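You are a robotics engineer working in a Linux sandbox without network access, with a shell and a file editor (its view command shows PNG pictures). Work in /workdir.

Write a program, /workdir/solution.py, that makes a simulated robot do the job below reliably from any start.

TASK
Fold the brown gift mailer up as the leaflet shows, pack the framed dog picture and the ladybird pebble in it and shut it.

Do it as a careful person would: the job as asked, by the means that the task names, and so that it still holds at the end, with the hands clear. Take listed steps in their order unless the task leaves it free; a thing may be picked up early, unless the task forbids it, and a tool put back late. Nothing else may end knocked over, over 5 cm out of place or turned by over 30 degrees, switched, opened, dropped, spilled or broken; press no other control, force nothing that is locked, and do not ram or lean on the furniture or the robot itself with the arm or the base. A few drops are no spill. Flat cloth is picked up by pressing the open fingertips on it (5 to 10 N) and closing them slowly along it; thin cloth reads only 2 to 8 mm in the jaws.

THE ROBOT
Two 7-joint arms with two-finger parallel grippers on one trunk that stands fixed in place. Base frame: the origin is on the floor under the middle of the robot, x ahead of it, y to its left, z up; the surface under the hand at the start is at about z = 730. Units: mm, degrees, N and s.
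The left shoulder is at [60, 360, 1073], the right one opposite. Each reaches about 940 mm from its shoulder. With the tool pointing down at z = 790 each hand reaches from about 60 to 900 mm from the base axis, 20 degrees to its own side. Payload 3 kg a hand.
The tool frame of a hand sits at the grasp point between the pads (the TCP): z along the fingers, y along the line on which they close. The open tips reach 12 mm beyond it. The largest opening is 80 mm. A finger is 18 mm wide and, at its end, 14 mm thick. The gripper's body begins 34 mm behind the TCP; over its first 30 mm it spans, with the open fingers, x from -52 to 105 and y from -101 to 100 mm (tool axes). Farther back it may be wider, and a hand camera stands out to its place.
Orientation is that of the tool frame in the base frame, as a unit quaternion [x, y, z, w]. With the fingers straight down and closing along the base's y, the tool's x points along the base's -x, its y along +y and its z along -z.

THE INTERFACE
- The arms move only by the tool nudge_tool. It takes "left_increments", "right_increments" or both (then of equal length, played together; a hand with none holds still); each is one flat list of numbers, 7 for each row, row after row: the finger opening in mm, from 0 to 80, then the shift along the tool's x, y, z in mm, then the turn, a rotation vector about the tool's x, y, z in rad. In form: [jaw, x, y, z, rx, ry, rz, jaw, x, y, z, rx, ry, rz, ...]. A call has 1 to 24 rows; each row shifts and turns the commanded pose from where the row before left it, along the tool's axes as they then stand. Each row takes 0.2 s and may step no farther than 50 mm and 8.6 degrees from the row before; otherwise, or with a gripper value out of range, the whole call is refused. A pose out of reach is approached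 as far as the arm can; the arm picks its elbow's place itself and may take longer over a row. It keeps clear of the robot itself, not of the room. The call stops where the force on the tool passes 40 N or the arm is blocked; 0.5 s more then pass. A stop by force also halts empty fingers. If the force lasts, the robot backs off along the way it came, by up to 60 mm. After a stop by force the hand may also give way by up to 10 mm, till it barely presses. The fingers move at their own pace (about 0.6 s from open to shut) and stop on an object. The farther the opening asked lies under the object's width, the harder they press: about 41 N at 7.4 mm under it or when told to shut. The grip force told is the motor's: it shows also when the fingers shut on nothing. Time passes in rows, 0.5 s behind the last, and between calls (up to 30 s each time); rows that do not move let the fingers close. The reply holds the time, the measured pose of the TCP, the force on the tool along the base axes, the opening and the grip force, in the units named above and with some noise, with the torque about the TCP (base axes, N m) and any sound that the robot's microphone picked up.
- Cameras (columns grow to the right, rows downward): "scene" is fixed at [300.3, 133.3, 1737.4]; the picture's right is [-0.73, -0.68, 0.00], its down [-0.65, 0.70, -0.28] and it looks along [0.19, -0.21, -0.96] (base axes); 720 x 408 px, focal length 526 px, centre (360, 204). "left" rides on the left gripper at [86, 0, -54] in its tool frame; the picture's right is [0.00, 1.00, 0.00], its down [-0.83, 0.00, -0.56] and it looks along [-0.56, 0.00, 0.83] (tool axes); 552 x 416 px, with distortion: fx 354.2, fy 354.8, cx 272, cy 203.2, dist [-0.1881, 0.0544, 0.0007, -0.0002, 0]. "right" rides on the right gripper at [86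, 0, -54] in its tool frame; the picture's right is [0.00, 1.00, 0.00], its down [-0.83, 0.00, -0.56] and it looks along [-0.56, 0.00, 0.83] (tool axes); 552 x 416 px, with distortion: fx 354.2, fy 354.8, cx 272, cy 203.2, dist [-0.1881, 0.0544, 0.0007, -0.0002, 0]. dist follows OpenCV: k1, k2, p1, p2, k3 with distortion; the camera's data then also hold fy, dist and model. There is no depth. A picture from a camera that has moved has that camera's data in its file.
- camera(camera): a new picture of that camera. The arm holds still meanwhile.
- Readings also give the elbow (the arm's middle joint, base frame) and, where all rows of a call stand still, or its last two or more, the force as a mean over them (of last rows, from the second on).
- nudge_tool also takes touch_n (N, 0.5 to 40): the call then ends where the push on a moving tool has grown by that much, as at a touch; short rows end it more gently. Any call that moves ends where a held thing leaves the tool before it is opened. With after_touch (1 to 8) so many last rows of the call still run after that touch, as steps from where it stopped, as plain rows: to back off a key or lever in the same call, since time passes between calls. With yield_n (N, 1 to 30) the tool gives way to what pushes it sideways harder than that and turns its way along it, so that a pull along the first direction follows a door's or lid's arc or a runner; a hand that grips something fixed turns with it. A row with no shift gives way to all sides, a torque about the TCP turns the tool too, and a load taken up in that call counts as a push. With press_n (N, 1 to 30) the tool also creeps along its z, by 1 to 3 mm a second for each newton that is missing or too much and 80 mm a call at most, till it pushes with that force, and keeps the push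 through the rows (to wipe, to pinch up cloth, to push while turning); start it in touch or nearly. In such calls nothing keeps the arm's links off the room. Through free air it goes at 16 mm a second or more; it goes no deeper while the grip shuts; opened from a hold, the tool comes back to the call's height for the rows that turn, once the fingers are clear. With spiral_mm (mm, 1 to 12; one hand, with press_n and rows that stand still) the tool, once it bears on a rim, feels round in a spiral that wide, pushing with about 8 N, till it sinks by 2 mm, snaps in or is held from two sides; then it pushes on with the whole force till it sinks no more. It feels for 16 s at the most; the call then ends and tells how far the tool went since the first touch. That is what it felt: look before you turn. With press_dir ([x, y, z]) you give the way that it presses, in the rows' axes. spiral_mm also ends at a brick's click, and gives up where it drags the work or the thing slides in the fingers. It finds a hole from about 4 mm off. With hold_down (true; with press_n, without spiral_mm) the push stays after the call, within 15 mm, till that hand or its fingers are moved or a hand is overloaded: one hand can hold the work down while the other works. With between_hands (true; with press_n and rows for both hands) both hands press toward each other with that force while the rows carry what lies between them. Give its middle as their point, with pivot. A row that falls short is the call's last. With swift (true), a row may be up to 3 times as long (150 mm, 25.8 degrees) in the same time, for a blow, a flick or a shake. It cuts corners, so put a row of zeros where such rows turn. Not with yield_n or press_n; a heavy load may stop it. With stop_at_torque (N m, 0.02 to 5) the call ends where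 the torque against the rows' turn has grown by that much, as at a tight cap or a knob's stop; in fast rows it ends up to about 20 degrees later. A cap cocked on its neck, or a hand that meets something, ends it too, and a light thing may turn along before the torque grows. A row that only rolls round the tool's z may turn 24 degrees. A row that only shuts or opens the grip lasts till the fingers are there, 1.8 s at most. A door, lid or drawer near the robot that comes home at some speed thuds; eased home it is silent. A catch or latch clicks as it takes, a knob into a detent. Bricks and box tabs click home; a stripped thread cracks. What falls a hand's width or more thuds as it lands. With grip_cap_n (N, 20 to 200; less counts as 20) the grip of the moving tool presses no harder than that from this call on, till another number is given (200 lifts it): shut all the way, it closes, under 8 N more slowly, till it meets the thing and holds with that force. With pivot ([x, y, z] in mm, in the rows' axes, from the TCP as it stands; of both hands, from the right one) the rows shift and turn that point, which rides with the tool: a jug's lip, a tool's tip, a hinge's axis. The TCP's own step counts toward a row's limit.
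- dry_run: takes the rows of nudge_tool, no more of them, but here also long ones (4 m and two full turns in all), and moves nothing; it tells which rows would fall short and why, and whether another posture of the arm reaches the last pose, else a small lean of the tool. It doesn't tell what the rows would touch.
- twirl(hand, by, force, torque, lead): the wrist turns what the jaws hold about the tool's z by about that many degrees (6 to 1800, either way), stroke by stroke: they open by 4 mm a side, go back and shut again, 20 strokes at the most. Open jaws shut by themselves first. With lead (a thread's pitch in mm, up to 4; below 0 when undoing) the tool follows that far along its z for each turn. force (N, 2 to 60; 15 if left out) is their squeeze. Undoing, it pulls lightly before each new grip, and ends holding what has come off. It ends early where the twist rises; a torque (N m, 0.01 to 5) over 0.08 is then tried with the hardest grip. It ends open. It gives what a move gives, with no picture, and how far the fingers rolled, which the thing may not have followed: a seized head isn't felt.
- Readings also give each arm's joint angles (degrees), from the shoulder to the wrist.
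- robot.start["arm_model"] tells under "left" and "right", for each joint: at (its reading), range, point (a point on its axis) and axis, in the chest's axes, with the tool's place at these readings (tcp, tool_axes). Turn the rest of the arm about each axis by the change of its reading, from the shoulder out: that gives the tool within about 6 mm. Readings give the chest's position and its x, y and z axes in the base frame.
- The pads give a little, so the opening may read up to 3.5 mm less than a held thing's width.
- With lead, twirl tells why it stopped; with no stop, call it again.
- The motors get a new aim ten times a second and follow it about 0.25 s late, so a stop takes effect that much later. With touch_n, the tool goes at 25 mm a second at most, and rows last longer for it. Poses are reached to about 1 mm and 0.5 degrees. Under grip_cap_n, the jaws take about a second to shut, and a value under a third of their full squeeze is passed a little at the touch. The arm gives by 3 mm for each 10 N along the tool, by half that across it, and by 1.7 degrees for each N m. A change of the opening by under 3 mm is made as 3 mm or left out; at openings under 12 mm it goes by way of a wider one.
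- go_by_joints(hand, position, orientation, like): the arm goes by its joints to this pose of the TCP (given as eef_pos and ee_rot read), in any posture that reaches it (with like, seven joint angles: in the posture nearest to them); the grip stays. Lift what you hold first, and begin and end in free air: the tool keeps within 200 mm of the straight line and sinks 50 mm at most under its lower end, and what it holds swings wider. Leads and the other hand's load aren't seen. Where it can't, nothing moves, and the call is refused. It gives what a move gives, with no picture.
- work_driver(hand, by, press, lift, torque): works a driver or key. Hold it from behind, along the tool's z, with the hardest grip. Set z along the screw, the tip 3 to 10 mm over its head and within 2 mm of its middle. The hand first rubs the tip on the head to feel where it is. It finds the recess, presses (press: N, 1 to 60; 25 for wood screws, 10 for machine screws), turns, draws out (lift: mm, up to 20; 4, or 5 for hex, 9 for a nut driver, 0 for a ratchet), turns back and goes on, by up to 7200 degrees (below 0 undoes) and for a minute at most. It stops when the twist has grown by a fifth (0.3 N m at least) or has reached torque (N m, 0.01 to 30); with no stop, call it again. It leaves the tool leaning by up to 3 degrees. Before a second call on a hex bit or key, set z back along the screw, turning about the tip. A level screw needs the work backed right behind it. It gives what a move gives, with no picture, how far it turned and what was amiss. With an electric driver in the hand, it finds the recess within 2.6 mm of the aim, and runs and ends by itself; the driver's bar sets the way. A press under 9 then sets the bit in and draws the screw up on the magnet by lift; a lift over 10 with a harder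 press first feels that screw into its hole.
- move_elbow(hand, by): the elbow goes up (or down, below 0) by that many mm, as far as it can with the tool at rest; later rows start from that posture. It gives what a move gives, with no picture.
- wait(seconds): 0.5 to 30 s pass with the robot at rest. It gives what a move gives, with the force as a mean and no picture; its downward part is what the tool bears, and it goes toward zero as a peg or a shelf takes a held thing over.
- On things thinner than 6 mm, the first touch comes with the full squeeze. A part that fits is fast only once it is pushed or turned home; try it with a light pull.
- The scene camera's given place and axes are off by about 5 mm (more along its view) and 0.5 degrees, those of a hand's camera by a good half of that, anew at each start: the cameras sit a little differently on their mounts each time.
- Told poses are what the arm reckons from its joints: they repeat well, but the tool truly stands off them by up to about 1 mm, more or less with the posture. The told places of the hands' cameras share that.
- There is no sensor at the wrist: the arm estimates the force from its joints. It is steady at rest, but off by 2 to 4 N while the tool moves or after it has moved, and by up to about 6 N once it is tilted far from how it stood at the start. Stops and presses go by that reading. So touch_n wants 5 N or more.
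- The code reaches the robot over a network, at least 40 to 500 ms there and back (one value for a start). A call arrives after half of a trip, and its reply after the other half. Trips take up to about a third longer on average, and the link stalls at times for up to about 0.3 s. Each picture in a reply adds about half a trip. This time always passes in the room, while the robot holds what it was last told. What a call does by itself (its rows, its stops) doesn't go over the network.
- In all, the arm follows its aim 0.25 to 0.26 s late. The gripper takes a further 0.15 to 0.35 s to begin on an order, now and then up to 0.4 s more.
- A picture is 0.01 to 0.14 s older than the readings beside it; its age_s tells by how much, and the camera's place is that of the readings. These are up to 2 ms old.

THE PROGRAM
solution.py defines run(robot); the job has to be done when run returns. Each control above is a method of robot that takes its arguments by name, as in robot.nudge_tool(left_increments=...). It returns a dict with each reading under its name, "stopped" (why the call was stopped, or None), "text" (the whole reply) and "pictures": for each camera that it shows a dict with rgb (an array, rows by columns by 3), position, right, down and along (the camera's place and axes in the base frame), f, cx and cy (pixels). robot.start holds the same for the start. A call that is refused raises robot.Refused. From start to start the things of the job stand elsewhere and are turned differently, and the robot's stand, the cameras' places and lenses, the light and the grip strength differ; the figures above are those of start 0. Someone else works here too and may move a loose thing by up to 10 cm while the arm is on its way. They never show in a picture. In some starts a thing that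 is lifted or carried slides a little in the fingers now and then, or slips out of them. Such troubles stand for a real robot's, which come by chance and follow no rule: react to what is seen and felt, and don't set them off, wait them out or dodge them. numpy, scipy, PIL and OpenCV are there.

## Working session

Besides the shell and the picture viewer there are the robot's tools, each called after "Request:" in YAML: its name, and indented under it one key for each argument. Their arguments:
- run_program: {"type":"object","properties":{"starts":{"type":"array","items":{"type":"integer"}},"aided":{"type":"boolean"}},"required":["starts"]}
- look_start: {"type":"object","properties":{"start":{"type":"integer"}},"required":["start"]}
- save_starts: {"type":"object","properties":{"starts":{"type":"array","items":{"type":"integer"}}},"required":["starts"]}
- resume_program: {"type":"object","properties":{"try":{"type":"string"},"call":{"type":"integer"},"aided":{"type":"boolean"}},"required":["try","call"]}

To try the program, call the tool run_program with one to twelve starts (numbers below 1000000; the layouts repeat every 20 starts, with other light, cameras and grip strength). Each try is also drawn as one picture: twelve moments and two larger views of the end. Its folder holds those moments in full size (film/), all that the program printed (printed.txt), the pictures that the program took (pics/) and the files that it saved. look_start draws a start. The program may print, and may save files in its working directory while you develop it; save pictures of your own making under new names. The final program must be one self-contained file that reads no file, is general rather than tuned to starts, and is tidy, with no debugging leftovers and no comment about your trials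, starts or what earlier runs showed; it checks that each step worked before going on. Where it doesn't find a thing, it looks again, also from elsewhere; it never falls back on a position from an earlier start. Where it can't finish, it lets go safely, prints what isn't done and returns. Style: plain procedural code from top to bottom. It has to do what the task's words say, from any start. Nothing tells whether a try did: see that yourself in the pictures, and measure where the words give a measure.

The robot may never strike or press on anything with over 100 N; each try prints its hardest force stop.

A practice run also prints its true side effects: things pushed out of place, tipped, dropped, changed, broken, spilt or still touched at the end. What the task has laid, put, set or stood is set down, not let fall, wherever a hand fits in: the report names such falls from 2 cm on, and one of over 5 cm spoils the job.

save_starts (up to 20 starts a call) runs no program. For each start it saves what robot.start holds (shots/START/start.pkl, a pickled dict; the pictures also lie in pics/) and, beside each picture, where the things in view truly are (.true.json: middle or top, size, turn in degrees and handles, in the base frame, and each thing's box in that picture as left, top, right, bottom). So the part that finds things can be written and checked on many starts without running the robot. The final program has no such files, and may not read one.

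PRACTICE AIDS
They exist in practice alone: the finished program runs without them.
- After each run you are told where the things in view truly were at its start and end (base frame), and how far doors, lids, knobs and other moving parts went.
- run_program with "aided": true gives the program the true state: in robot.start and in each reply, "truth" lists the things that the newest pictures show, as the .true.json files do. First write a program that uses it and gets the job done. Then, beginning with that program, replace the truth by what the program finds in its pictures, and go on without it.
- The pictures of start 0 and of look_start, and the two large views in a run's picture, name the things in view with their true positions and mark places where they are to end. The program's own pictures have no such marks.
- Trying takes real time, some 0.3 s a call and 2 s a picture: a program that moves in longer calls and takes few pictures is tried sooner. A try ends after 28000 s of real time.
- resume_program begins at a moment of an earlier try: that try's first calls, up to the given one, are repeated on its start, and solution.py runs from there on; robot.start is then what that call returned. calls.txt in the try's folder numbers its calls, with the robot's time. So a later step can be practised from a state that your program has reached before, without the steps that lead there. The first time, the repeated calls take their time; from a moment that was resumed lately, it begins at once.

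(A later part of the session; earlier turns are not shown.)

View /workdir/tmp/m0.png

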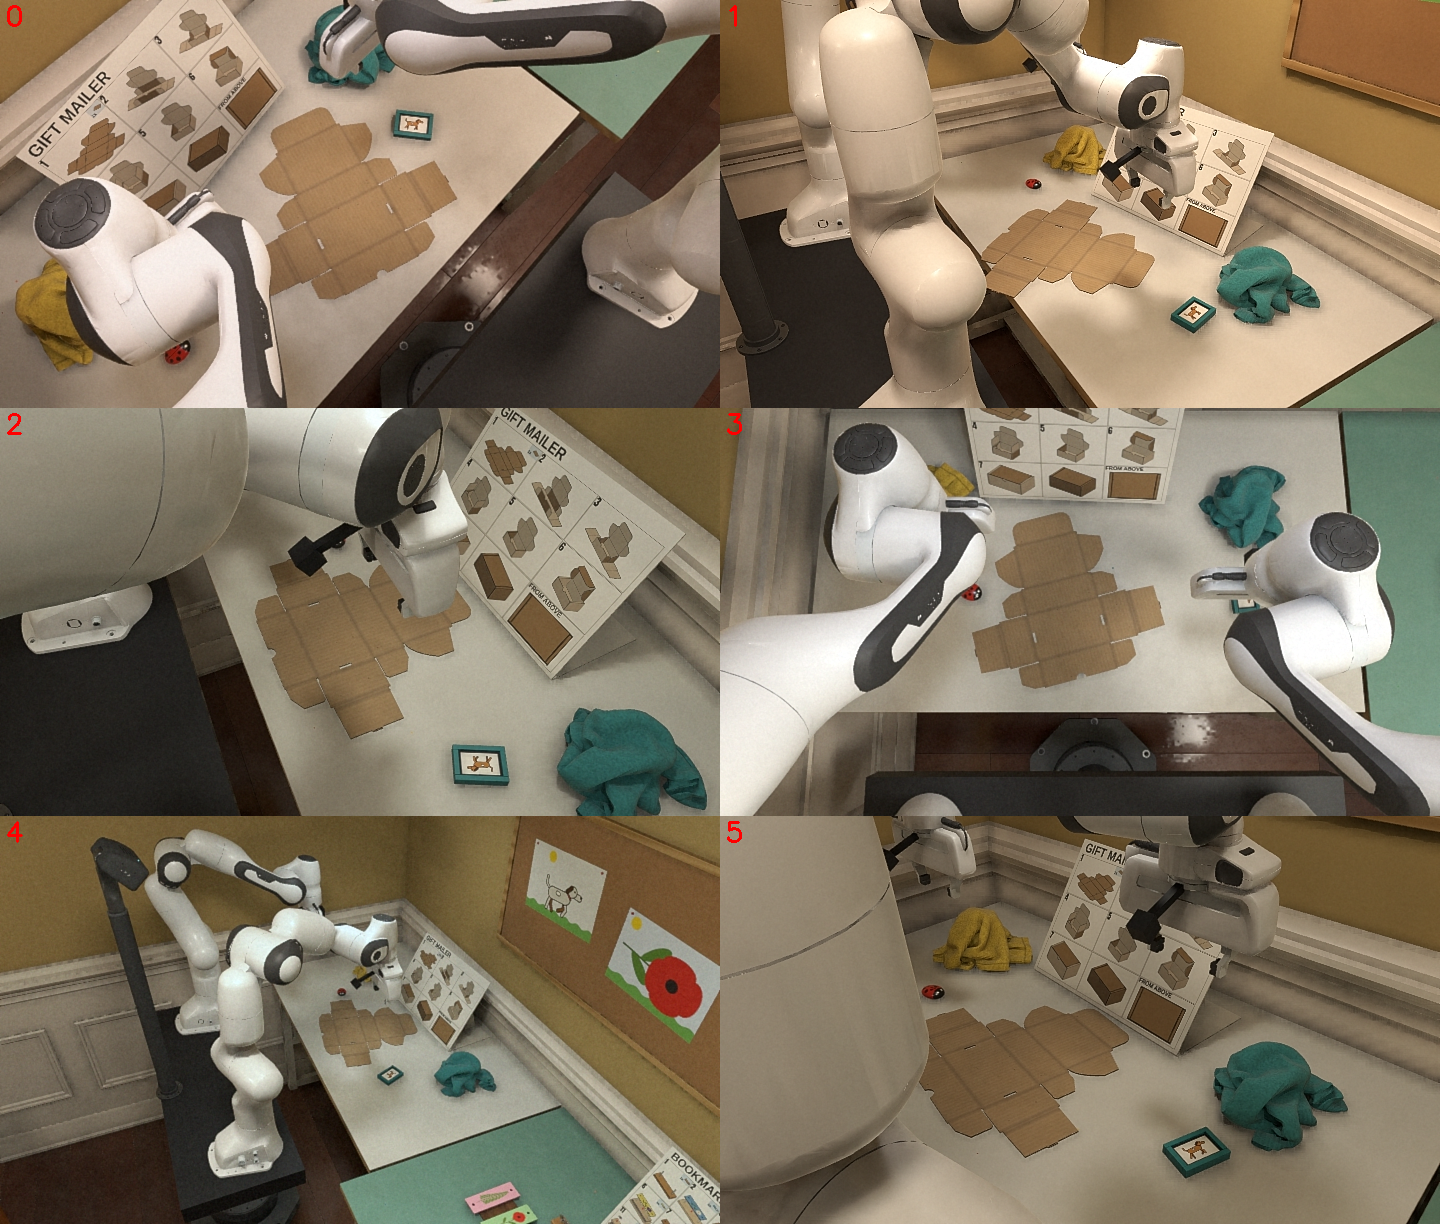

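View /workdir/tmp/m1.png

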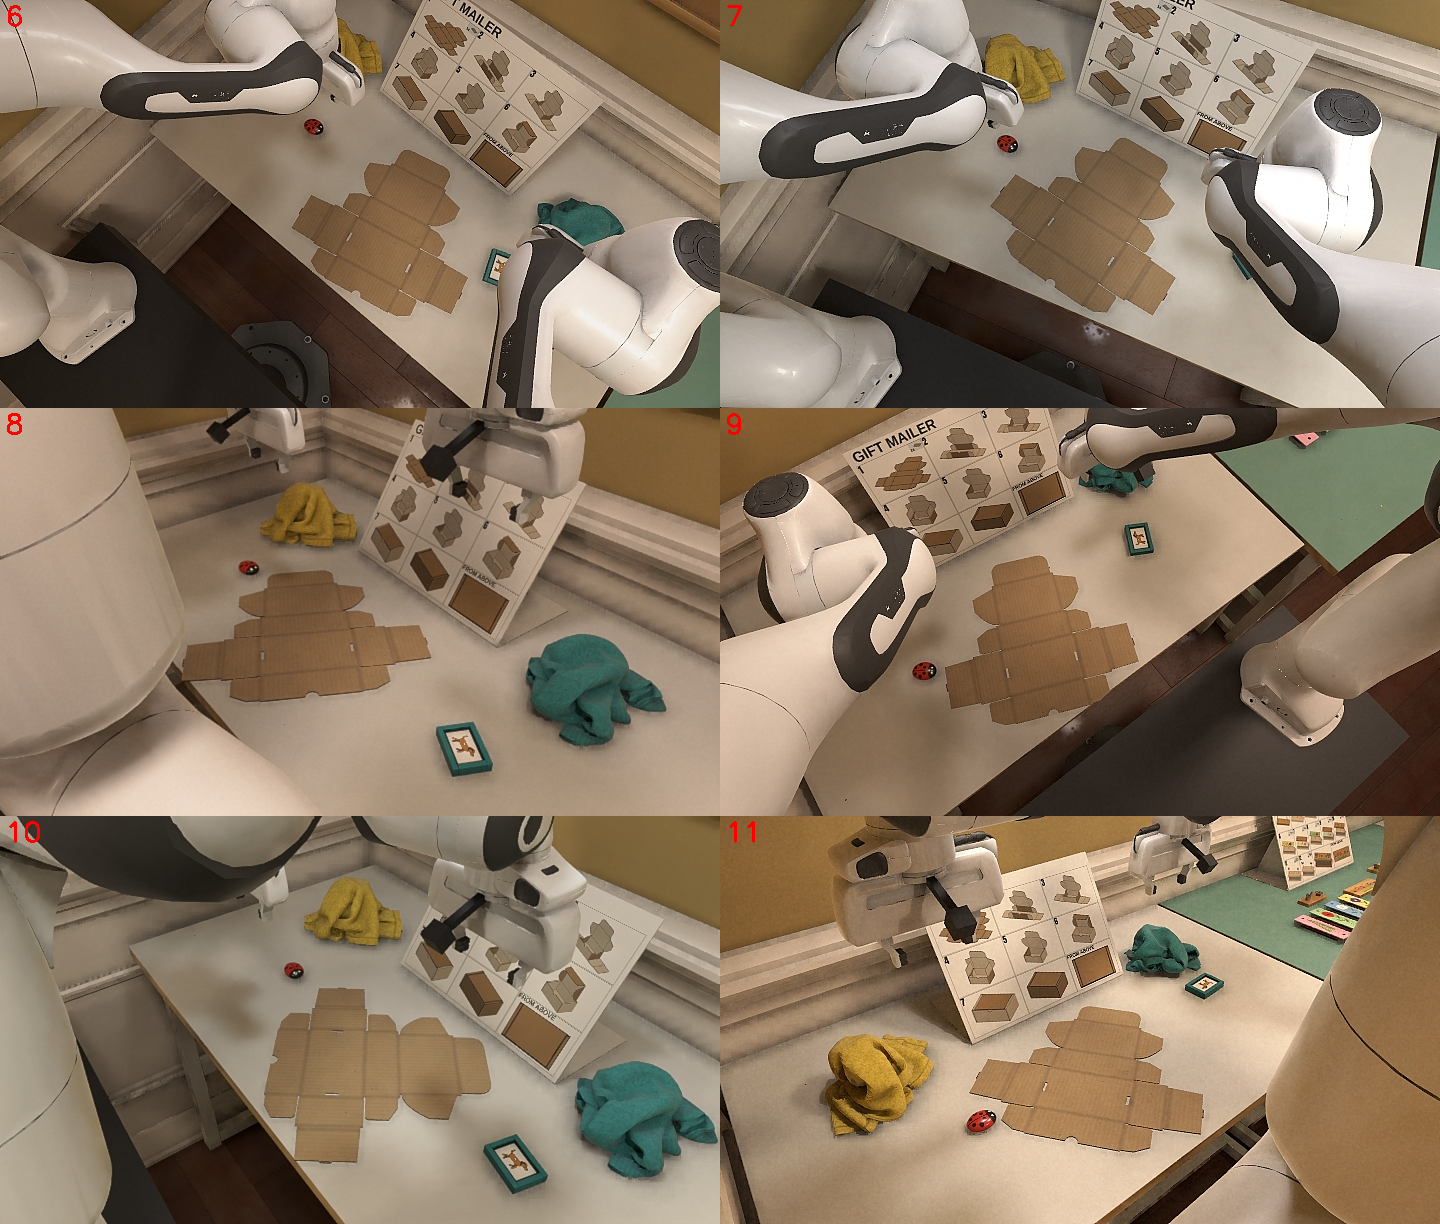

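View /workdir/tmp/m2.png

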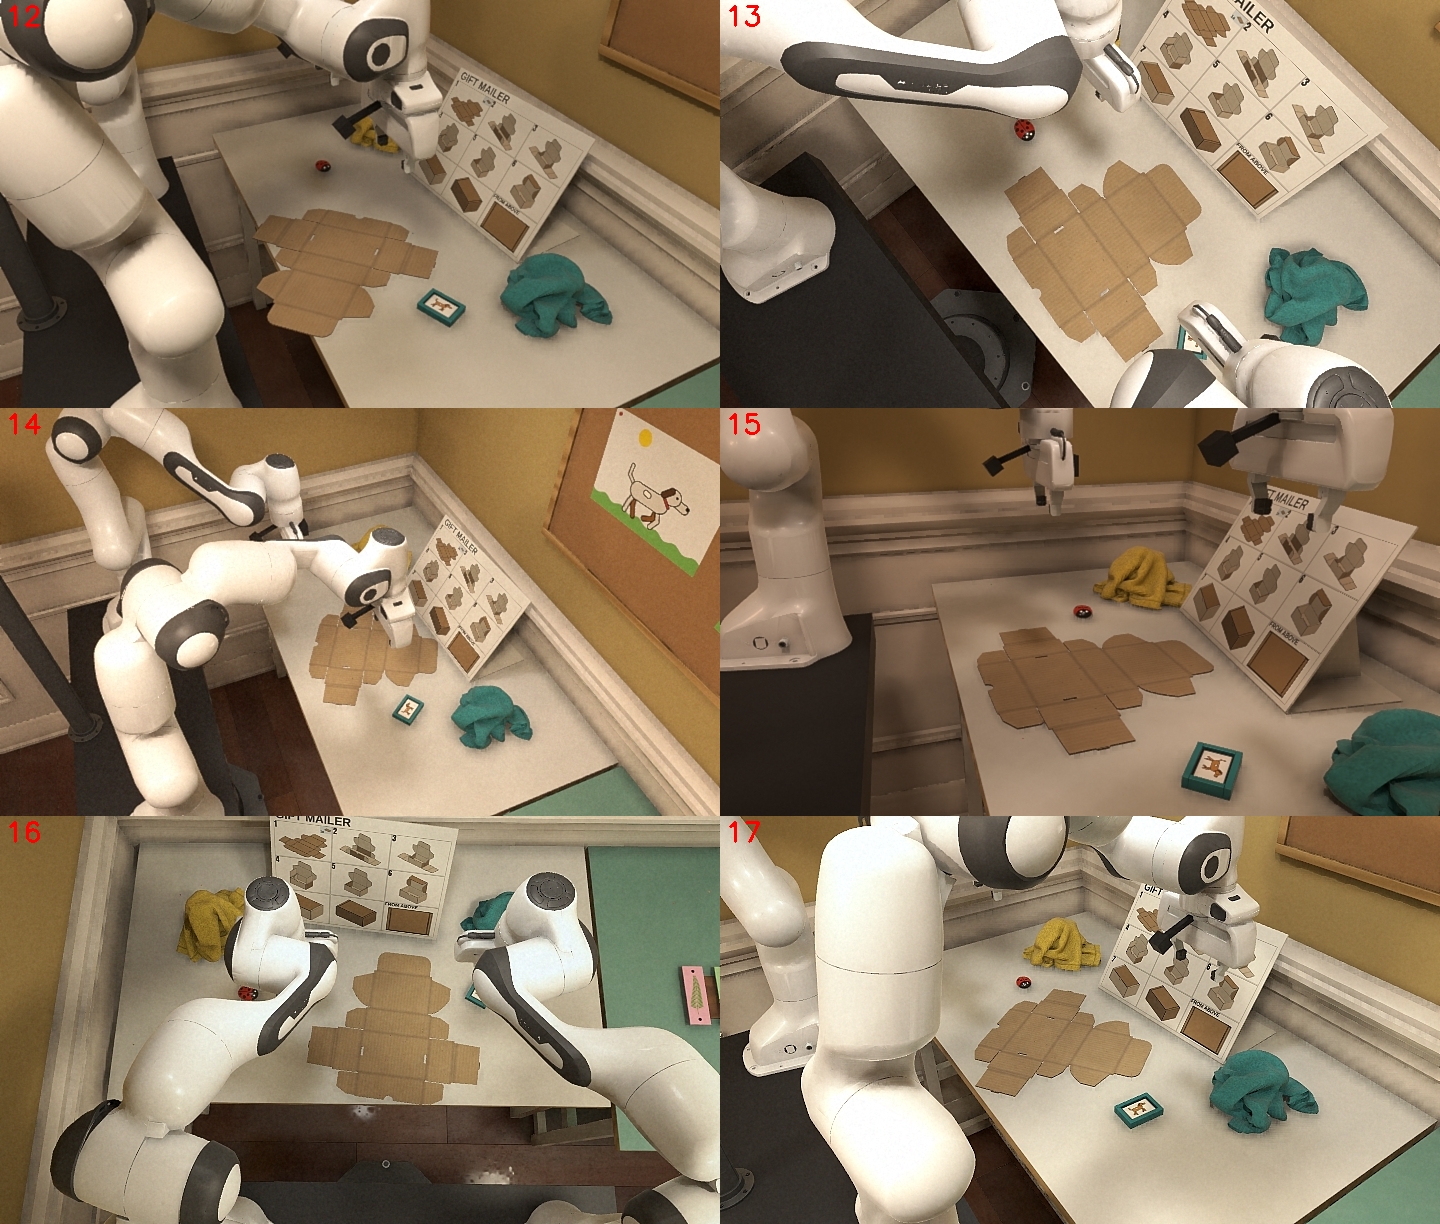

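View /workdir/tmp/m3.png

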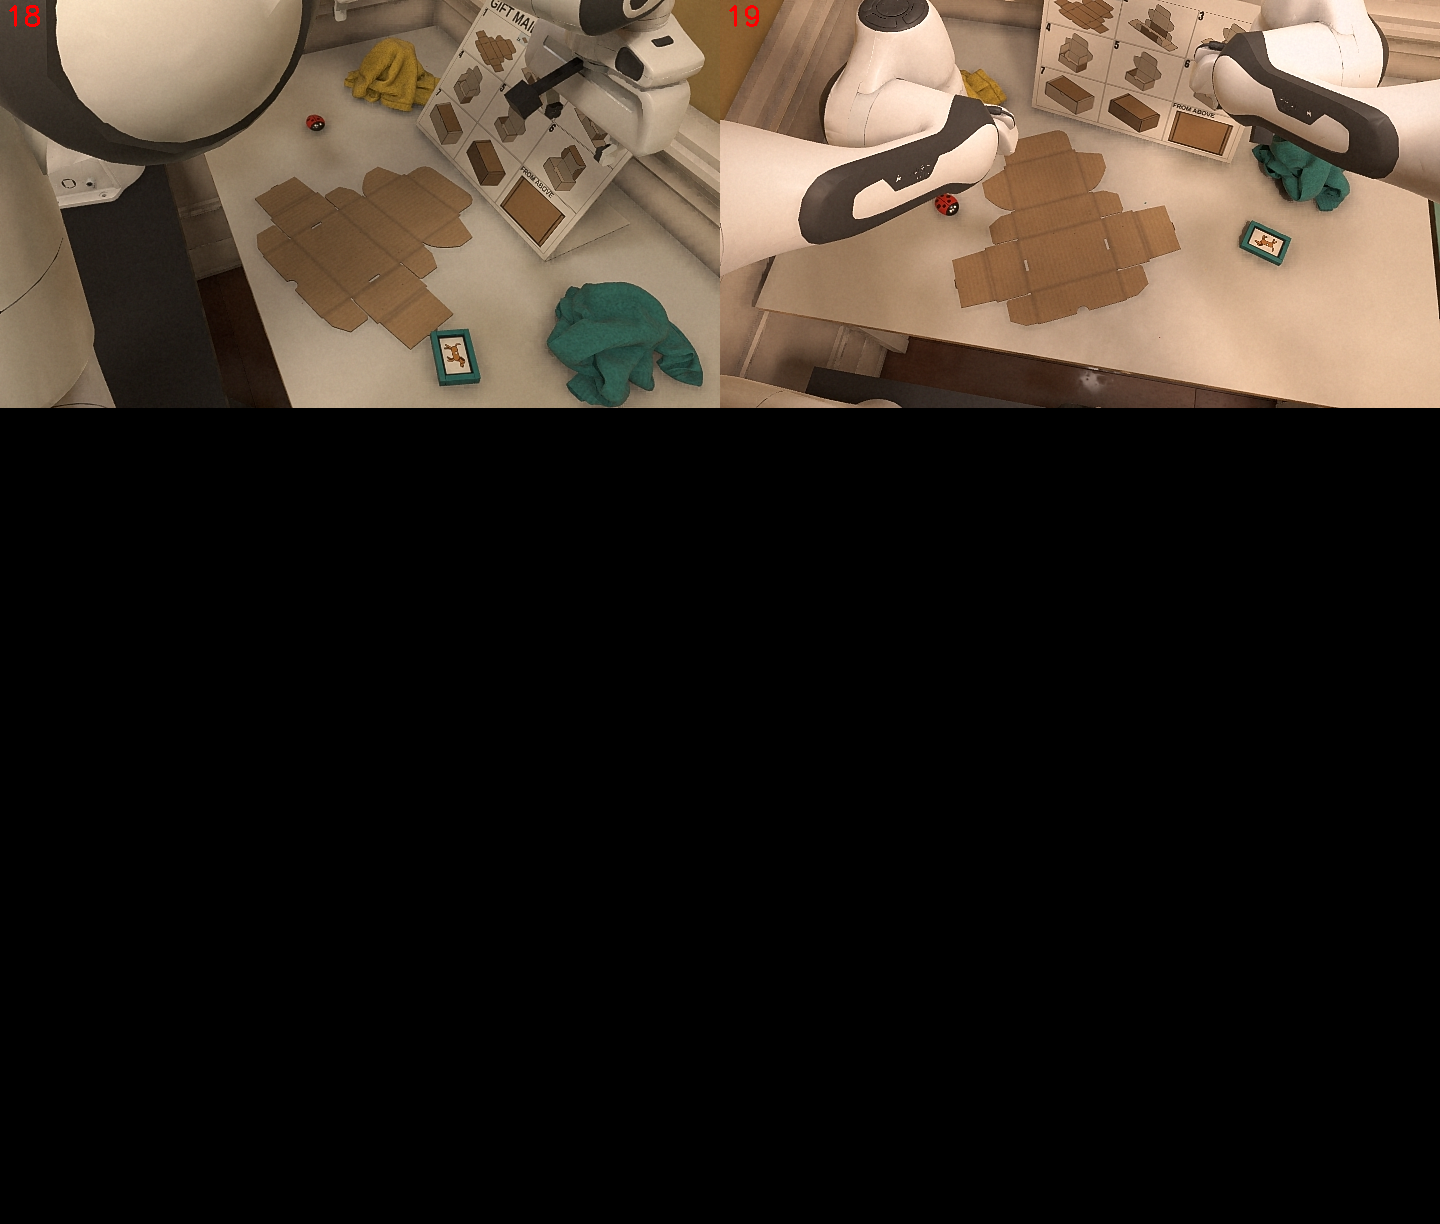

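```bash
cd /workdir && python3 -c "
import cv2, numpy as np, json, collections
acc=collections.defaultdict(lambda: collections.defaultdict(list))
for s in range(20):
    seen={}
    for c in ('scene','left','right'):
        for t in json.load(open(f'shots/{s}/pics/000_{c}.true.json'))['things']: seen[t['name']]=t
    m=seen['brown gift mailer']; c=np.array(m['centre']); a=np.radians(m['yaw'])
    R=np.array([[np.cos(a),-np.sin(a),0],[np.sin(a),np.cos(a),0],[0,0,1]])
    for n,t in seen.items():
        if 'moves' in t:
            acc[n]['centre'].append(R.T@(np.array(t['centre'])-c)); acc[n]['pivot'].append(R.T@(np.array(t['pivot'])-c)); acc[n]['axis'].append(R.T@np.array(t['axis']))
            if 'handles' in t: acc[n]['h'].append(R.T@(np.array(t['handles'][0])-c))
            acc[n]['so'].append(t['shut_open']); acc[n]['now'].append([t['now']])
np.set_printoptions(precision=1,suppress=True)
for n in sorted(acc):
    print(n, len(acc[n]['centre']), {k:np.mean(v,0) for k,v in acc[n].items()})
"
```

```text
brown gift mailer back wall 13 {'centre': array([-0. , 81.2,  0. ]), 'pivot': array([-0.1, 51.6,  0. ]), 'axis': array([1., 0., 0.]), 'so': array([90.,  0.]), 'now': array([0.])}
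brown gift mailer front wall 7 {'centre': array([  0.1, -80.7,   0. ]), 'pivot': array([  0. , -51.5,   0. ]), 'axis': array([-1., -0.,  0.]), 'so': array([90.,  0.]), 'now': array([0.])}
brown gift mailer left back ear 17 {'centre': array([-102.6,   79.4,    0. ]), 'pivot': array([-80. ,  81.7,   0. ]), 'axis': array([-0.,  1.,  0.]), 'h': array([-119.4,   75.6,    0. ]), 'so': array([90.,  0.]), 'now': array([0.])}
brown gift mailer left front ear 14 {'centre': array([-102.4,  -79.5,    0. ]), 'pivot': array([-79.7, -81.8,   0. ]), 'axis': array([-0.,  1.,  0.]), 'h': array([-119.4,  -75.9,    0. ]), 'so': array([90.,  0.]), 'now': array([0.])}
brown gift mailer left inner wall 19 {'centre': array([-177.8,   -0.1,    0. ]), 'pivot': array([-149.2,   -0.2,    0. ]), 'axis': array([-0.,  1.,  0.]), 'h': array([-199.3,   -0.1,    0. ]), 'so': array([90.,  0.]), 'now': array([0.])}
brown gift mailer left lid wing 15 {'centre': array([-93.7, 160.6,   0. ]), 'pivot': array([-72.1, 158.8,   0. ]), 'axis': array([-0.,  1.,  0.]), 'h': array([-114.1,  170.6,    0. ]), 'so': array([90.,  0.]), 'now': array([0.])}
brown gift mailer left outer wall 19 {'centre': array([-113.1,   -0.1,    0. ]), 'pivot': array([-83.3,  -0. ,   0. ]), 'axis': array([-0.,  1.,  0.]), 'so': array([90.,  0.]), 'now': array([0.])}
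brown gift mailer left wall top 19 {'centre': array([-145.8,   -0.1,    0. ]), 'pivot': array([-142.3,   -0.2,    0. ]), 'axis': array([-0.,  1.,  0.]), 'so': array([90.,  0.]), 'now': array([0.])}
brown gift mailer lid 16 {'centre': array([ -0.4, 160.6,   0. ]), 'pivot': array([ -0.3, 110.6,   0. ]), 'axis': array([1., 0., 0.]), 'so': array([90.,  0.]), 'now': array([0.])}
brown gift mailer right back ear 13 {'centre': array([102.2,  79.7,   0. ]), 'pivot': array([79.7, 81.9,  0. ]), 'axis': array([ 0., -1.,  0.]), 'h': array([119.3,  75.9,   0. ]), 'so': array([90.,  0.]), 'now': array([0.])}
brown gift mailer right front ear 6 {'centre': array([102.3, -79.3,   0. ]), 'pivot': array([ 79.8, -81.9,   0. ]), 'axis': array([ 0., -1.,  0.]), 'h': array([119.4, -75.7,   0. ]), 'so': array([90.,  0.]), 'now': array([0.])}
brown gift mailer right inner wall 12 {'centre': array([177.8,  -0. ,   0. ]), 'pivot': array([149.2,   0.1,   0. ]), 'axis': array([-0., -1.,  0.]), 'h': array([199.2,   0.2,   0. ]), 'so': array([90.,  0.]), 'now': array([0.])}
brown gift mailer right lid wing 15 {'centre': array([ 93.3, 160.9,   0. ]), 'pivot': array([ 71.9, 159. ,   0. ]), 'axis': array([ 0., -1.,  0.]), 'h': array([113.9, 171.1,   0. ]), 'so': array([90.,  0.]), 'now': array([0.])}
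brown gift mailer right outer wall 9 {'centre': array([112.8,  -0.1,   0. ]), 'pivot': array([83.1, -0. ,  0. ]), 'axis': array([-0., -1.,  0.]), 'so': array([90.,  0.]), 'now': array([0.])}
brown gift mailer right wall top 11 {'centre': array([145.7,  -0. ,   0. ]), 'pivot': array([142.1,  -0.1,   0. ]), 'axis': array([-0., -1.,  0.]), 'so': array([90.,  0.]), 'now': array([0.])}
brown gift mailer tuck flap 11 {'centre': array([ -0.6, 235.8,   0. ]), 'pivot': array([ -0.5, 210.2,   0. ]), 'axis': array([1., 0., 0.]), 'h': array([ -0.8, 254.1,   0. ]), 'so': array([90.,  0.]), 'now': array([0.])}
```

```bash
mkdir -p /workdir/dev && cd /workdir/dev && cat > base.py <<'EOF'
import numpy as np
import cv2
from scipy.spatial.transform import Rotation as Rot

np.set_printoptions(precision=1, suppress=True, linewidth=160)
S = {}

def unit(v):
    v = np.asarray(v, float)
    return v / np.linalg.norm(v)

def axes(z, x):
    """Tool orientation with the fingers along z and the camera side toward x."""
    z = unit(z)
    x = unit(np.asarray(x, float) - z * np.dot(x, z))
    return np.column_stack([x, np.cross(z, x), z])

def rot(axis, deg):
    return Rot.from_rotvec(unit(axis) * np.radians(deg)).as_matrix()

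def begin(robot):
    S['robot'] = robot
    note(robot.start)
    S['jaw'] = {h: float(np.clip(robot.start[h + '_opening'], 0, 80)) for h in ('left', 'right')}
    S['cmd'] = {h: pose(h) for h in ('left', 'right')}

def note(r):
    if 'left_eef_pos' in r:
        S['last'] = r
    return r

def pose(h):
    r = S['last']
    return np.array(r[h + '_eef_pos'], float), Rot.from_quat(r[h + '_ee_rot']).as_matrix()

def force(h):
    return np.array(S['last'][h + '_ft_force'], float)

def steps(h, way, mm, deg, n=None):
    p, R = S['cmd'][h]
    jaw = S['jaw'][h]
    out = []
    for w in way:
        p1, R1 = np.asarray(w[0], float), w[1]
        if len(w) > 2 and w[2] is not None:
            jaw = w[2]
        rv = Rot.from_matrix(R.T @ R1).as_rotvec()
        k = n or max(1, int(np.ceil(max(np.linalg.norm(p1 - p) / mm, np.degrees(np.linalg.norm(rv)) / deg) - 1e-6)))
        for i in range(1, k + 1):
            out.append((p + (p1 - p) * i / k, R @ Rot.from_rotvec(rv * i / k).as_matrix(), jaw))
        p, R = p1, R1
    return out

def rows(h, seq):
    p, R = S['cmd'][h]
    flat = []
    for p1, R1, jaw in seq:
        flat += [float(jaw)] + [float(v) for v in R.T @ (p1 - p)] + [float(v) for v in Rot.from_matrix(R.T @ R1).as_rotvec()]
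        p, R = p1, R1
    return flat

def play(seqs, **kw):
    n = max(len(s) for s in seqs.values())
    seqs = {h: s + [s[-1]] * (n - len(s)) for h, s in seqs.items()}
    for i in range(0, n, 24):
        args = {h + '_increments': rows(h, s[i:i + 24]) for h, s in seqs.items()}
        r = note(S['robot'].nudge_tool(**args, **kw))
        for h, s in seqs.items():
            last = s[i:i + 24][-1]
            S['jaw'][h] = last[2]
            S['cmd'][h] = (last[0], last[1])
        if r['stopped']:
            print('STOP', r['stopped'])
            for h in seqs:
                S['cmd'][h] = pose(h)
            break
    return r

def move(h, way, mm=45, deg=8, **kw):
    return play({h: steps(h, way, mm, deg)}, **kw)

def snap(c):
    r = S['robot'].camera(camera=c)
    return r['pictures'][c]

CAM_P = np.array([86., 0, -54])
CAM_A = unit([-0.56, 0, 0.83])
def look_pose(target, direction, dist, xhint):
    """Tool pose whose camera looks at target along direction."""
    d = unit(direction)
    B = axes(d, xhint)
    C = axes(CAM_A, [1, 0, 0])
    R = B @ C.T
    return np.asarray(target, float) - d * dist - R @ CAM_P, R
EOF
cat > e1.py <<'EOF'
def run(robot):
    begin(robot)
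    D = axes([0,0,-1],[-1,0,0])
    r = move('right', [([450,-330,1070],D)])
    print(r['text']); print(r.keys())
    # leaflet of start 13: centre 871,3,863
    n = unit([0.81,0,-0.58])
    for tgt,dist in (([865,3,865],340),([905,130,915],190),([905,0,915],190),([905,-130,915],190),([850,130,835],190),([850,0,835],190),([850,-130,835],190)):
        p,R = look_pose(tgt,n,dist,[-1,0,-1])
        r = move('left', [(p,R)])
        print(p, pose('left')[0], r['left_joint angles'])
        snap('left')
    for tgt,dist in (([500,-41,730],460),([420,-41,730],260),([600,-50,730],260),([452,80,730],200)):
        p,R = look_pose(tgt,[0,0,-1],dist,[-1,0,0])
        r = move('left', [(p,R)])
        print(p, pose('left')[0], r['left_joint angles'])
        snap('left')
    print(r['text'])
EOF
cat > mk.sh <<'EOF'
#!/bin/bash
cd /workdir/dev; cat "$@" > ../solution.py
EOF
chmod +x mk.sh; ./mk.sh base.py e1.py
```

```text
(no output)
```

Request:
run_program:
  starts: [13]
  aided: true

```text
start 13: the program ran to its end; ended at 25 s after 23 calls; force stops 0; side effects: none; picture: runs/002_start13/film.png
truly, at the start (base frame, mm): brown gift mailer middle [452.0, -41.0, 731.0], turned -94.0 degrees; framed dog picture middle [523.0, -290.0, 738.0], turned -141.0 degrees; brown gift mailer inside top [456.0, -41.0, 733.0], turned -94.0 degrees; ladybird pebble middle [536.0, 242.0, 740.0], turned -96.0 degrees; brown gift mailer right inner wall middle [438.0, -218.0, 731.0], turned to -0.0 degrees (shut 90.0, open 0.0); brown gift mailer left lid wing middle [619.0, 40.0, 731.0], turned to 0.0 degrees (shut 90.0, open 0.0); brown gift mailer right wall top middle [441.0, -187.0, 731.0], turned to -0.0 degrees (shut 90.0, open 0.0); brown gift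 mailer left back ear middle [539.0, 55.0, 731.0], turned to 0.0 degrees (shut 90.0, open 0.0); brown gift mailer right outer wall middle [443.0, -154.0, 731.0], turned to -0.0 degrees (shut 90.0, open 0.0); brown gift mailer right back ear middle [523.0, -149.0, 731.0], turned to 0.0 degrees (shut 90.0, open 0.0); brown gift mailer left inner wall middle [465.0, 136.0, 731.0], turned to -0.0 degrees (shut 90.0, open 0.0); brown gift mailer left wall top middle [463.0, 104.0, 731.0], turned to -0.0 degrees (shut 90.0, open 0.0); brown gift mailer left outer wall middle [460.0, 72.0, 731.0], turned to -0.0 degrees (shut 90.0, open 0.0); brown gift mailer right lid wing middle [605.0, -146.0, 731.0], turned to 0.0 degrees (shut 90.0, open 0.0); brown gift mailer right front ear middle [365.0, -137.0, 731.0], turned to -0.0 degrees (shut 90.0, open 0.0); mailer leaflet middle [871.0, 3.0, 863.0], turned -89.0 degrees
truly, at the end (base frame, mm): brown gift mailer middle [452.0, -41.0, 731.0], turned -94.0 degrees; framed dog picture middle [523.0, -290.0, 738.0], turned -141.0 degrees; brown gift mailer inside top [456.0, -41.0, 733.0], turned -94.0 degrees; ladybird pebble middle [536.0, 242.0, 740.0], turned -96.0 degrees; brown gift mailer left inner wall middle [465.0, 136.0, 731.0], turned to -0.0 degrees (shut 90.0, open 0.0); brown gift mailer left wall top middle [463.0, 104.0, 731.0], turned to -0.0 degrees (shut 90.0, open 0.0); brown gift mailer left outer wall middle [460.0, 72.0, 731.0], turned to -0.0 degrees (shut 90.0, open 0.0); brown gift mailer left back ear middle [539.0, 55.0, 731.0], turned to 0.0 degrees (shut 90.0, open 0.0); brown gift mailer left front ear middle [380.0, 67.0, 731.0], turned to -0.0 degrees (shut 90.0, open 0.0); brown gift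 mailer left lid wing middle [619.0, 40.0, 731.0], turned to 0.0 degrees (shut 90.0, open 0.0); brown gift mailer back wall middle [533.0, -47.0, 731.0], turned to -0.0 degrees (shut 90.0, open 0.0); yellow painted t-shirt middle [746.0, 360.0, 762.0], its own corners (two of the hem, then the upper outer ends) [[667.0, 355.0, 731.0], [739.0, 364.0, 731.0], [795.0, 261.0, 731.0], [691.0, 436.0, 731.0]], the middle of its top edge [830.0, 337.0, 735.0], 20% lying open; brown gift mailer front wall middle [371.0, -35.0, 731.0], turned to 0.0 degrees (shut 90.0, open 0.0); brown gift mailer lid middle [612.0, -53.0, 731.0], turned to -0.0 degrees (shut 90.0, open 0.0); brown gift mailer tuck flap middle [687.0, -59.0, 731.0], turned to -0.0 degrees (shut 90.0, open 0.0); brown gift mailer right inner wall middle [438.0, -218.0, 731.0], turned to -0.0 degrees (shut 90.0, open 0.0)
truly, parts that move: brown gift mailer right inner wall turns from 90 (shut) to 0 (open) degrees: -0 at the start, -0 to -0 on the way, -0 at the end; brown gift mailer left lid wing turns from 90 (shut) to 0 (open) degrees: 0 at the start, 0 to 0 on the way, 0 at the end; brown gift mailer right wall top turns from 90 (shut) to 0 (open) degrees: -0 at the start, -0 to -0 on the way, -0 at the end; brown gift mailer left back ear turns from 90 (shut) to 0 (open) degrees: 0 at the start, 0 to 0 on the way, 0 at the end; brown gift mailer right outer wall turns from 90 (shut) to 0 (open) degrees: -0 at the start, -0 to -0 on the way, -0 at the end; brown gift mailer right back ear turns from 90 (shut) to 0 (open) degrees: 0 at the start, 0 to 0 on the way, 0 at the end; brown gift mailer left inner wall turns from 90 (shut) to 0 (open) degrees: -0 at the start, -0 to -0 on the way, -0 at the end;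 brown gift mailer left wall top turns from 90 (shut) to 0 (open) degrees: -0 at the start, -0 to -0 on the way, -0 at the end
_force: [-0.6, -0.9, 0.5]
right_moment: [0.08, -0.2, 0.07]
right_opening: 80.0
right_grasp_force: 0.0
right_joint angles: [2.8, -27.7, 1.5, 146.7, 0.9, 60.8, 3.6]
right_elbow: [-14.1, -361.1, 1391.1]
right joints allow a turn about the tool's z of: [160.0, -260.0]
chest position: [-0.0, -0.0, 1073.1]
chest axes: [[1.0, 0.0, -0.0001], [0.0, 1.0, -0.0001], [0.0001, 0.0001, 1.0]]
dict_keys(['stopped', 'text', 'time', 'left_eef_pos', 'left_ee_rot', 'left_ft_force', 'left_moment', 'left_opening', 'left_grasp_force', 'left_joint angles', 'left_elbow', 'right_eef_pos', 'right_ee_rot', 'right_ft_force', 'right_moment', 'right_opening', 'right_grasp_force', 'right_joint angles', 'right_elbow', "right joints allow a turn about the tool's z of", 'chest position', 'chest axes', 'truth', 'pictures'])
[ 688.     3.  1042.3] [ 688.     3.2 1042.3] [28.1, 23.7, 3.6, 95.6, -16.9, 44.5, 41.6]
[ 849.9  130.  1005. ] [ 850.3  129.1 1005.6] [15.2, 45.8, 3.0, 65.7, -10.4, 49.4, 22.4]
[ 849.9    0.  1005. ] [ 848.1   12.  1005.8] [25.6, 69.1, -0.3, 23.8, -8.8, 68.7, 27.4]
[ 849.9 -130.  1005. ] [ 847.    10.  1005.5] [25.8, 69.1, -0.3, 23.8, -8.9, 68.8, 27.6]
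[794.9 130.  925. ] [793.2 268.6 924.4] [4.8, 34.3, 2.6, 98.4, -7.6, 27.1, 12.8]
[794.9   0.  925. ] [792.7 138.7 924.5] [17.2, 39.0, 0.1, 89.7, -11.1, 32.2, 25.6]
[ 794.9 -130.   925. ] [792.5   8.8 924.6] [27.4, 48.9, -0.9, 71.9, -12.6, 41.6, 35.0]
[ 541.1  -41.  1097.1] [ 538.6   99.5 1096.9] [15.9, 18.9, 8.8, 88.0, 11.0, 103.6, 24.6]
[461.1 -41.  897.1] [458.8  98.2 896.4] [18.0, 19.7, 10.1, 118.5, 12.7, 72.9, 21.2]
[641.1 -50.  897.1] [638.9  89.6 896.9] [16.5, 48.9, 7.1, 69.0, 7.2, 93.9, 21.0]
[493.1  80.  837.1] [490.8 219.4 835.9] [10.2, 24.4, 4.8, 121.4, 7.2, 67.2, 10.3]
time: 24.6
left_eef_pos: [490.8, 219.4, 835.9]
left_ee_rot: [0.001, 0.957, -0.003, -0.291]
left_ft_force: [0.6, -0.6, 1.5]
left_moment: [0.12, 0.26, -0.16]
left_opening: 80.0
left_grasp_force: 0.0
left_joint angles: [10.2, 24.4, 4.8, 121.4, 7.2, 67.2, 10.3]
left_elbow: [261.1, 316.9, 1327.0]
right_eef_pos: [449.9, -329.9, 1069.9]
right_ee_rot: [0.0, 1.0, 0.0, 0.0]
right_ft_force: [-2.3, -0.4, -0.1]
right_moment: [-0.12, -0.23, -0.13]
right_opening: 80.0
right_grasp_force: 0.0
right_joint angles: [2.8, -27.5, 1.5, 146.6, 0.8, 61.0, 3.7]
right_elbow: [-13.0, -360.9, 1390.9]
left joints allow a turn about the tool's z of: [260.0, -140.0]
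chest position: [-0.1, -0.2, 1073.1]
chest axes: [[1.0, 0.0001, 0.0], [-0.0001, 1.0, 0.0001], [0.0, -0.0001, 1.0]]
```

```bash
cd /workdir/runs/002_start13 && ls . pics film && cat calls.txt | cut -c1-200 | head -30
```

```text
.:
calls.txt
film
film.png
pics
printed.txt
solution.py

film:
00_0s.png
01_0s.png
02_5s.png
03_5s.png
04_12s.png
05_12s.png
06_18s.png
07_18s.png
08_25s.png
09_25s.png
10_25s.png
11_25s.png

pics:
000_left.json
000_left.png
000_right.json
000_right.png
000_scene.json
000_scene.png
003_left.json
003_left.png
006_left.json
006_left.png
008_left.json
008_left.png
010_left.json
010_left.png
013_left.json
013_left.png
015_left.json
015_left.png
017_left.json
017_left.png
020_left.json
020_left.png
022_left.json
022_left.png
024_left.json
024_left.png
027_left.json
027_left.png
1 1.0 s nudge_tool
2 2.5 s nudge_tool
3 2.8 s camera
4 5.3 s nudge_tool
5 5.5 s camera
6 7.8 s nudge_tool
7 8.0 s camera
8 9.1 s nudge_tool
9 9.3 s camera
10 12.0 s nudge_tool
11 12.2 s camera
12 13.7 s nudge_tool
13 13.9 s camera
14 15.4 s nudge_tool
15 15.6 s camera
16 18.0 s nudge_tool
17 18.1 s camera
18 20.7 s nudge_tool
19 20.9 s camera
20 22.6 s nudge_tool
21 22.8 s camera
22 24.6 s nudge_tool
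23 24.7 s camera
```

```bash
cd /workdir/runs/002_start13/pics && python3 -c "
import cv2,numpy as np
f=['003','006','008','013','015','017']
ims=[cv2.resize(cv2.imread(x+'_left.png')[::-1,::-1],None,fx=1.3,fy=1.3,interpolation=cv2.INTER_CUBIC) for x in f]
cv2.imwrite('/workdir/tmp/a.png',np.vstack([np.hstack(ims[i:i+2]) for i in (0,2,4)]))
"
```

```text
(no output)
```

View /workdir/tmp/a.png

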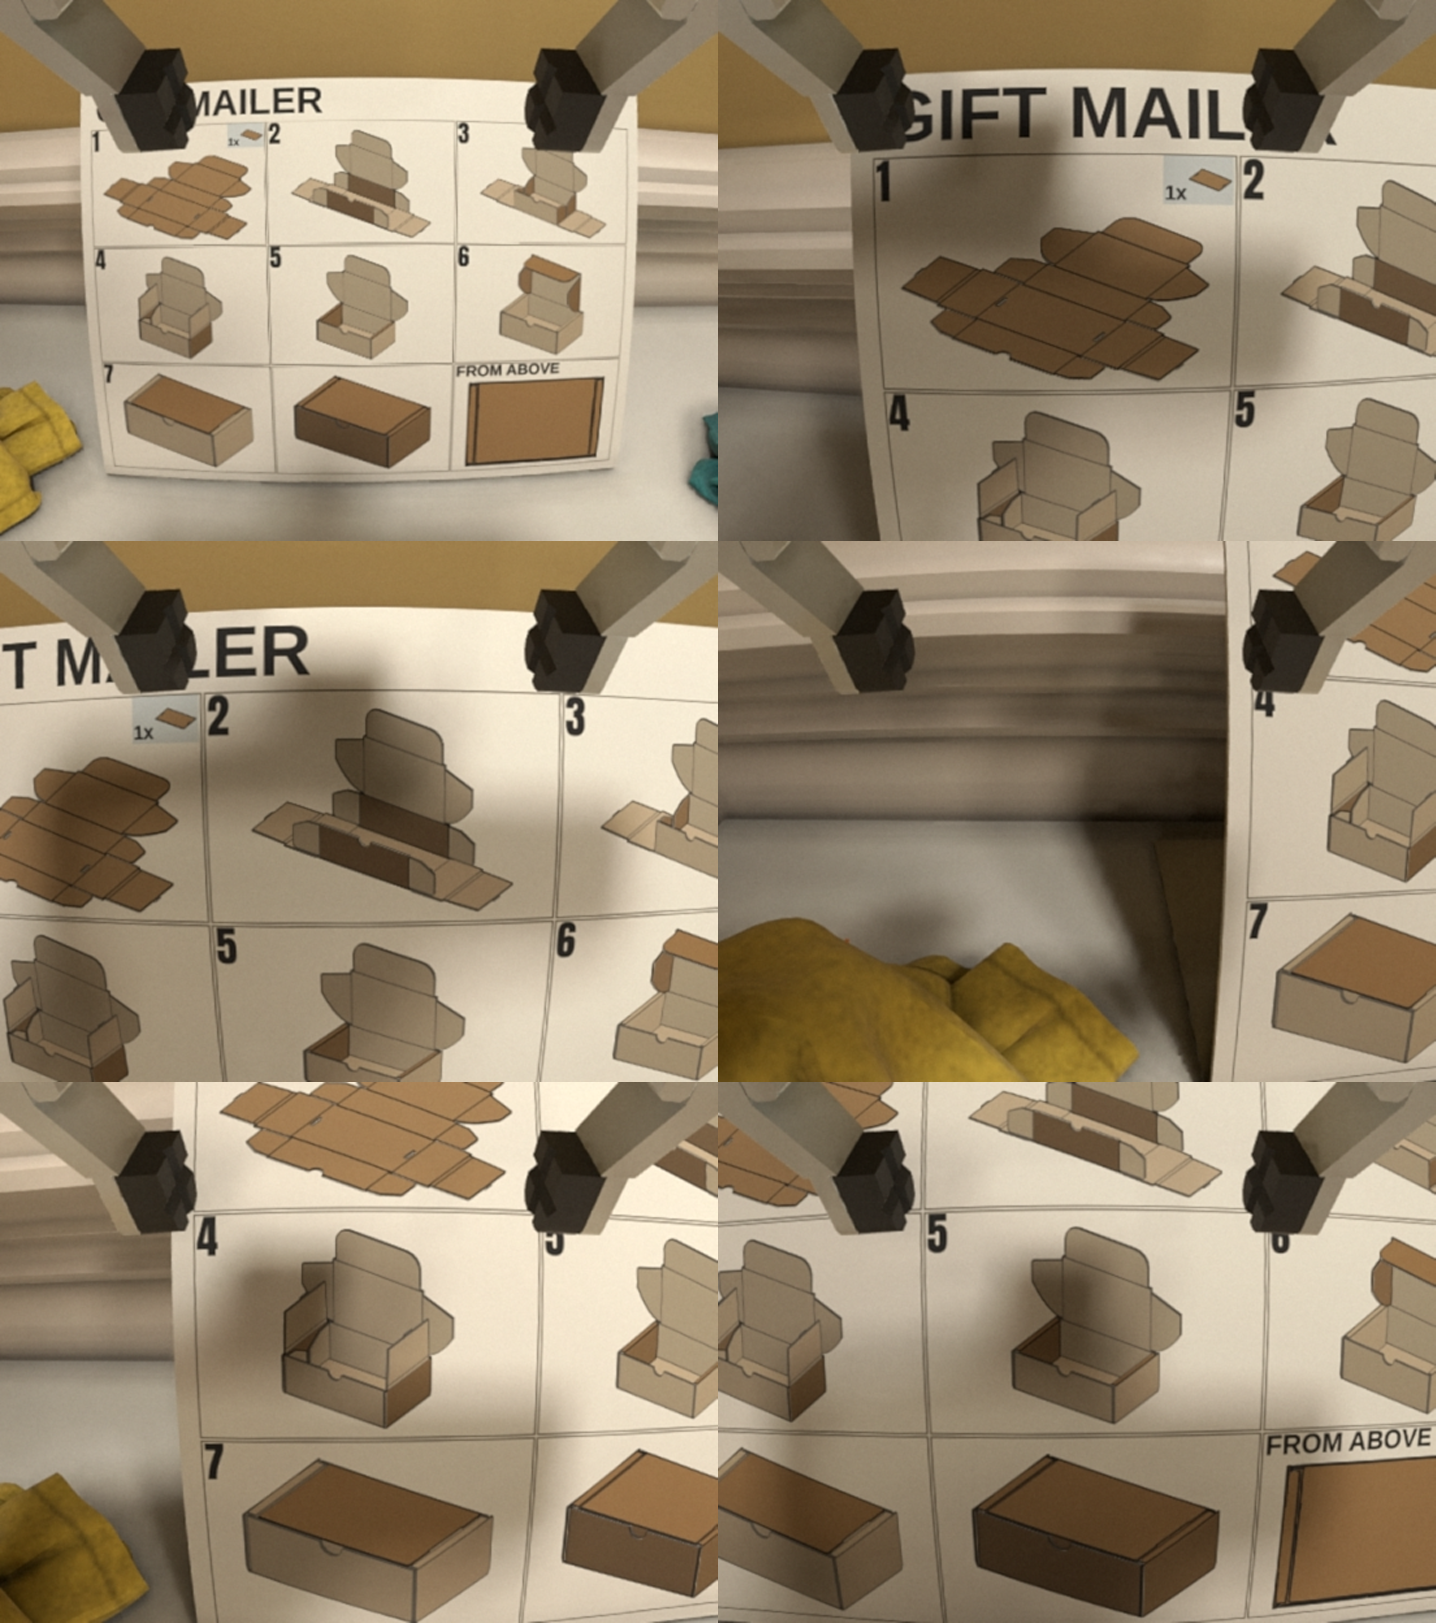

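```bash
cd /workdir/dev && cat > vis.py <<'EOF'
import numpy as np, cv2, json
def load(path):
    c=json.load(open(path.replace('.png','.json')))
    for k in ('position','right','down','along','dist'):
        if k in c: c[k]=np.array(c[k],float)
    c['rgb']=cv2.imread(path)[:,:,::-1].copy()
    return c
def project(c,P):
    d=np.asarray(P,float)-c['position']
    z=d@c['along']; z=np.where(z>1,z,np.nan); x=d@c['right']/z; y=d@c['down']/z
    if 'dist' in c:
        k1,k2,p1,p2,k3=c['dist']; r2=x*x+y*y; g=1+k1*r2+k2*r2*r2+k3*r2**3
        x,y=x*g+2*p1*x*y+p2*(r2+2*x*x), y*g+p1*(r2+2*y*y)+2*p2*x*y
    return np.stack([c['cx']+c['f']*x,c['cy']+c.get('fy',c['f'])*y],-1)
def rect(c,org,yaw,u0,u1,v0,v1,s,z):
    a=np.radians(yaw); U,V=np.meshgrid(np.arange(u0,u1,1/s),np.arange(v1,v0,-1/s))
    P=np.stack([org[0]+U*np.cos(a)-V*np.sin(a),org[1]+U*np.sin(a)+V*np.cos(a),U*0+z],-1)
    q=np.nan_to_num(project(c,P),nan=-9).astype(np.float32)
    return cv2.remap(c['rgb'],q[...,0],q[...,1],cv2.INTER_CUBIC)
EOF
python3 -c "
from vis import *
d='/workdir/runs/002_start13/pics/'
out=[]
for f in ('022','024'):
    c=load(d+f+'_left.png'); s=3
    im=rect(c,[452,-41],-94,-230,20,-130,280,s,733)[:,:,::-1].copy()
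    for u in range(-220,20,20):
        cv2.line(im,(int((u+230)*s),0),(int((u+230)*s),im.shape[0]),(255,0,0),1) if u%100==0 else None
        cv2.putText(im,str(u),(int((u+230)*s)-10,12),0,0.4,(0,0,255),1)
        for v in range(-120,280,20): cv2.circle(im,(int((u+230)*s),int((280-v)*s)),1,(255,0,0),-1)
    for v in range(-120,280,20): cv2.putText(im,str(v),(0,int((280-v)*s)+4),0,0.4,(0,0,255),1)
    out.append(im)
cv2.imwrite('/workdir/tmp/a.png',np.hstack(out))
"
```

```text
(no output)
```

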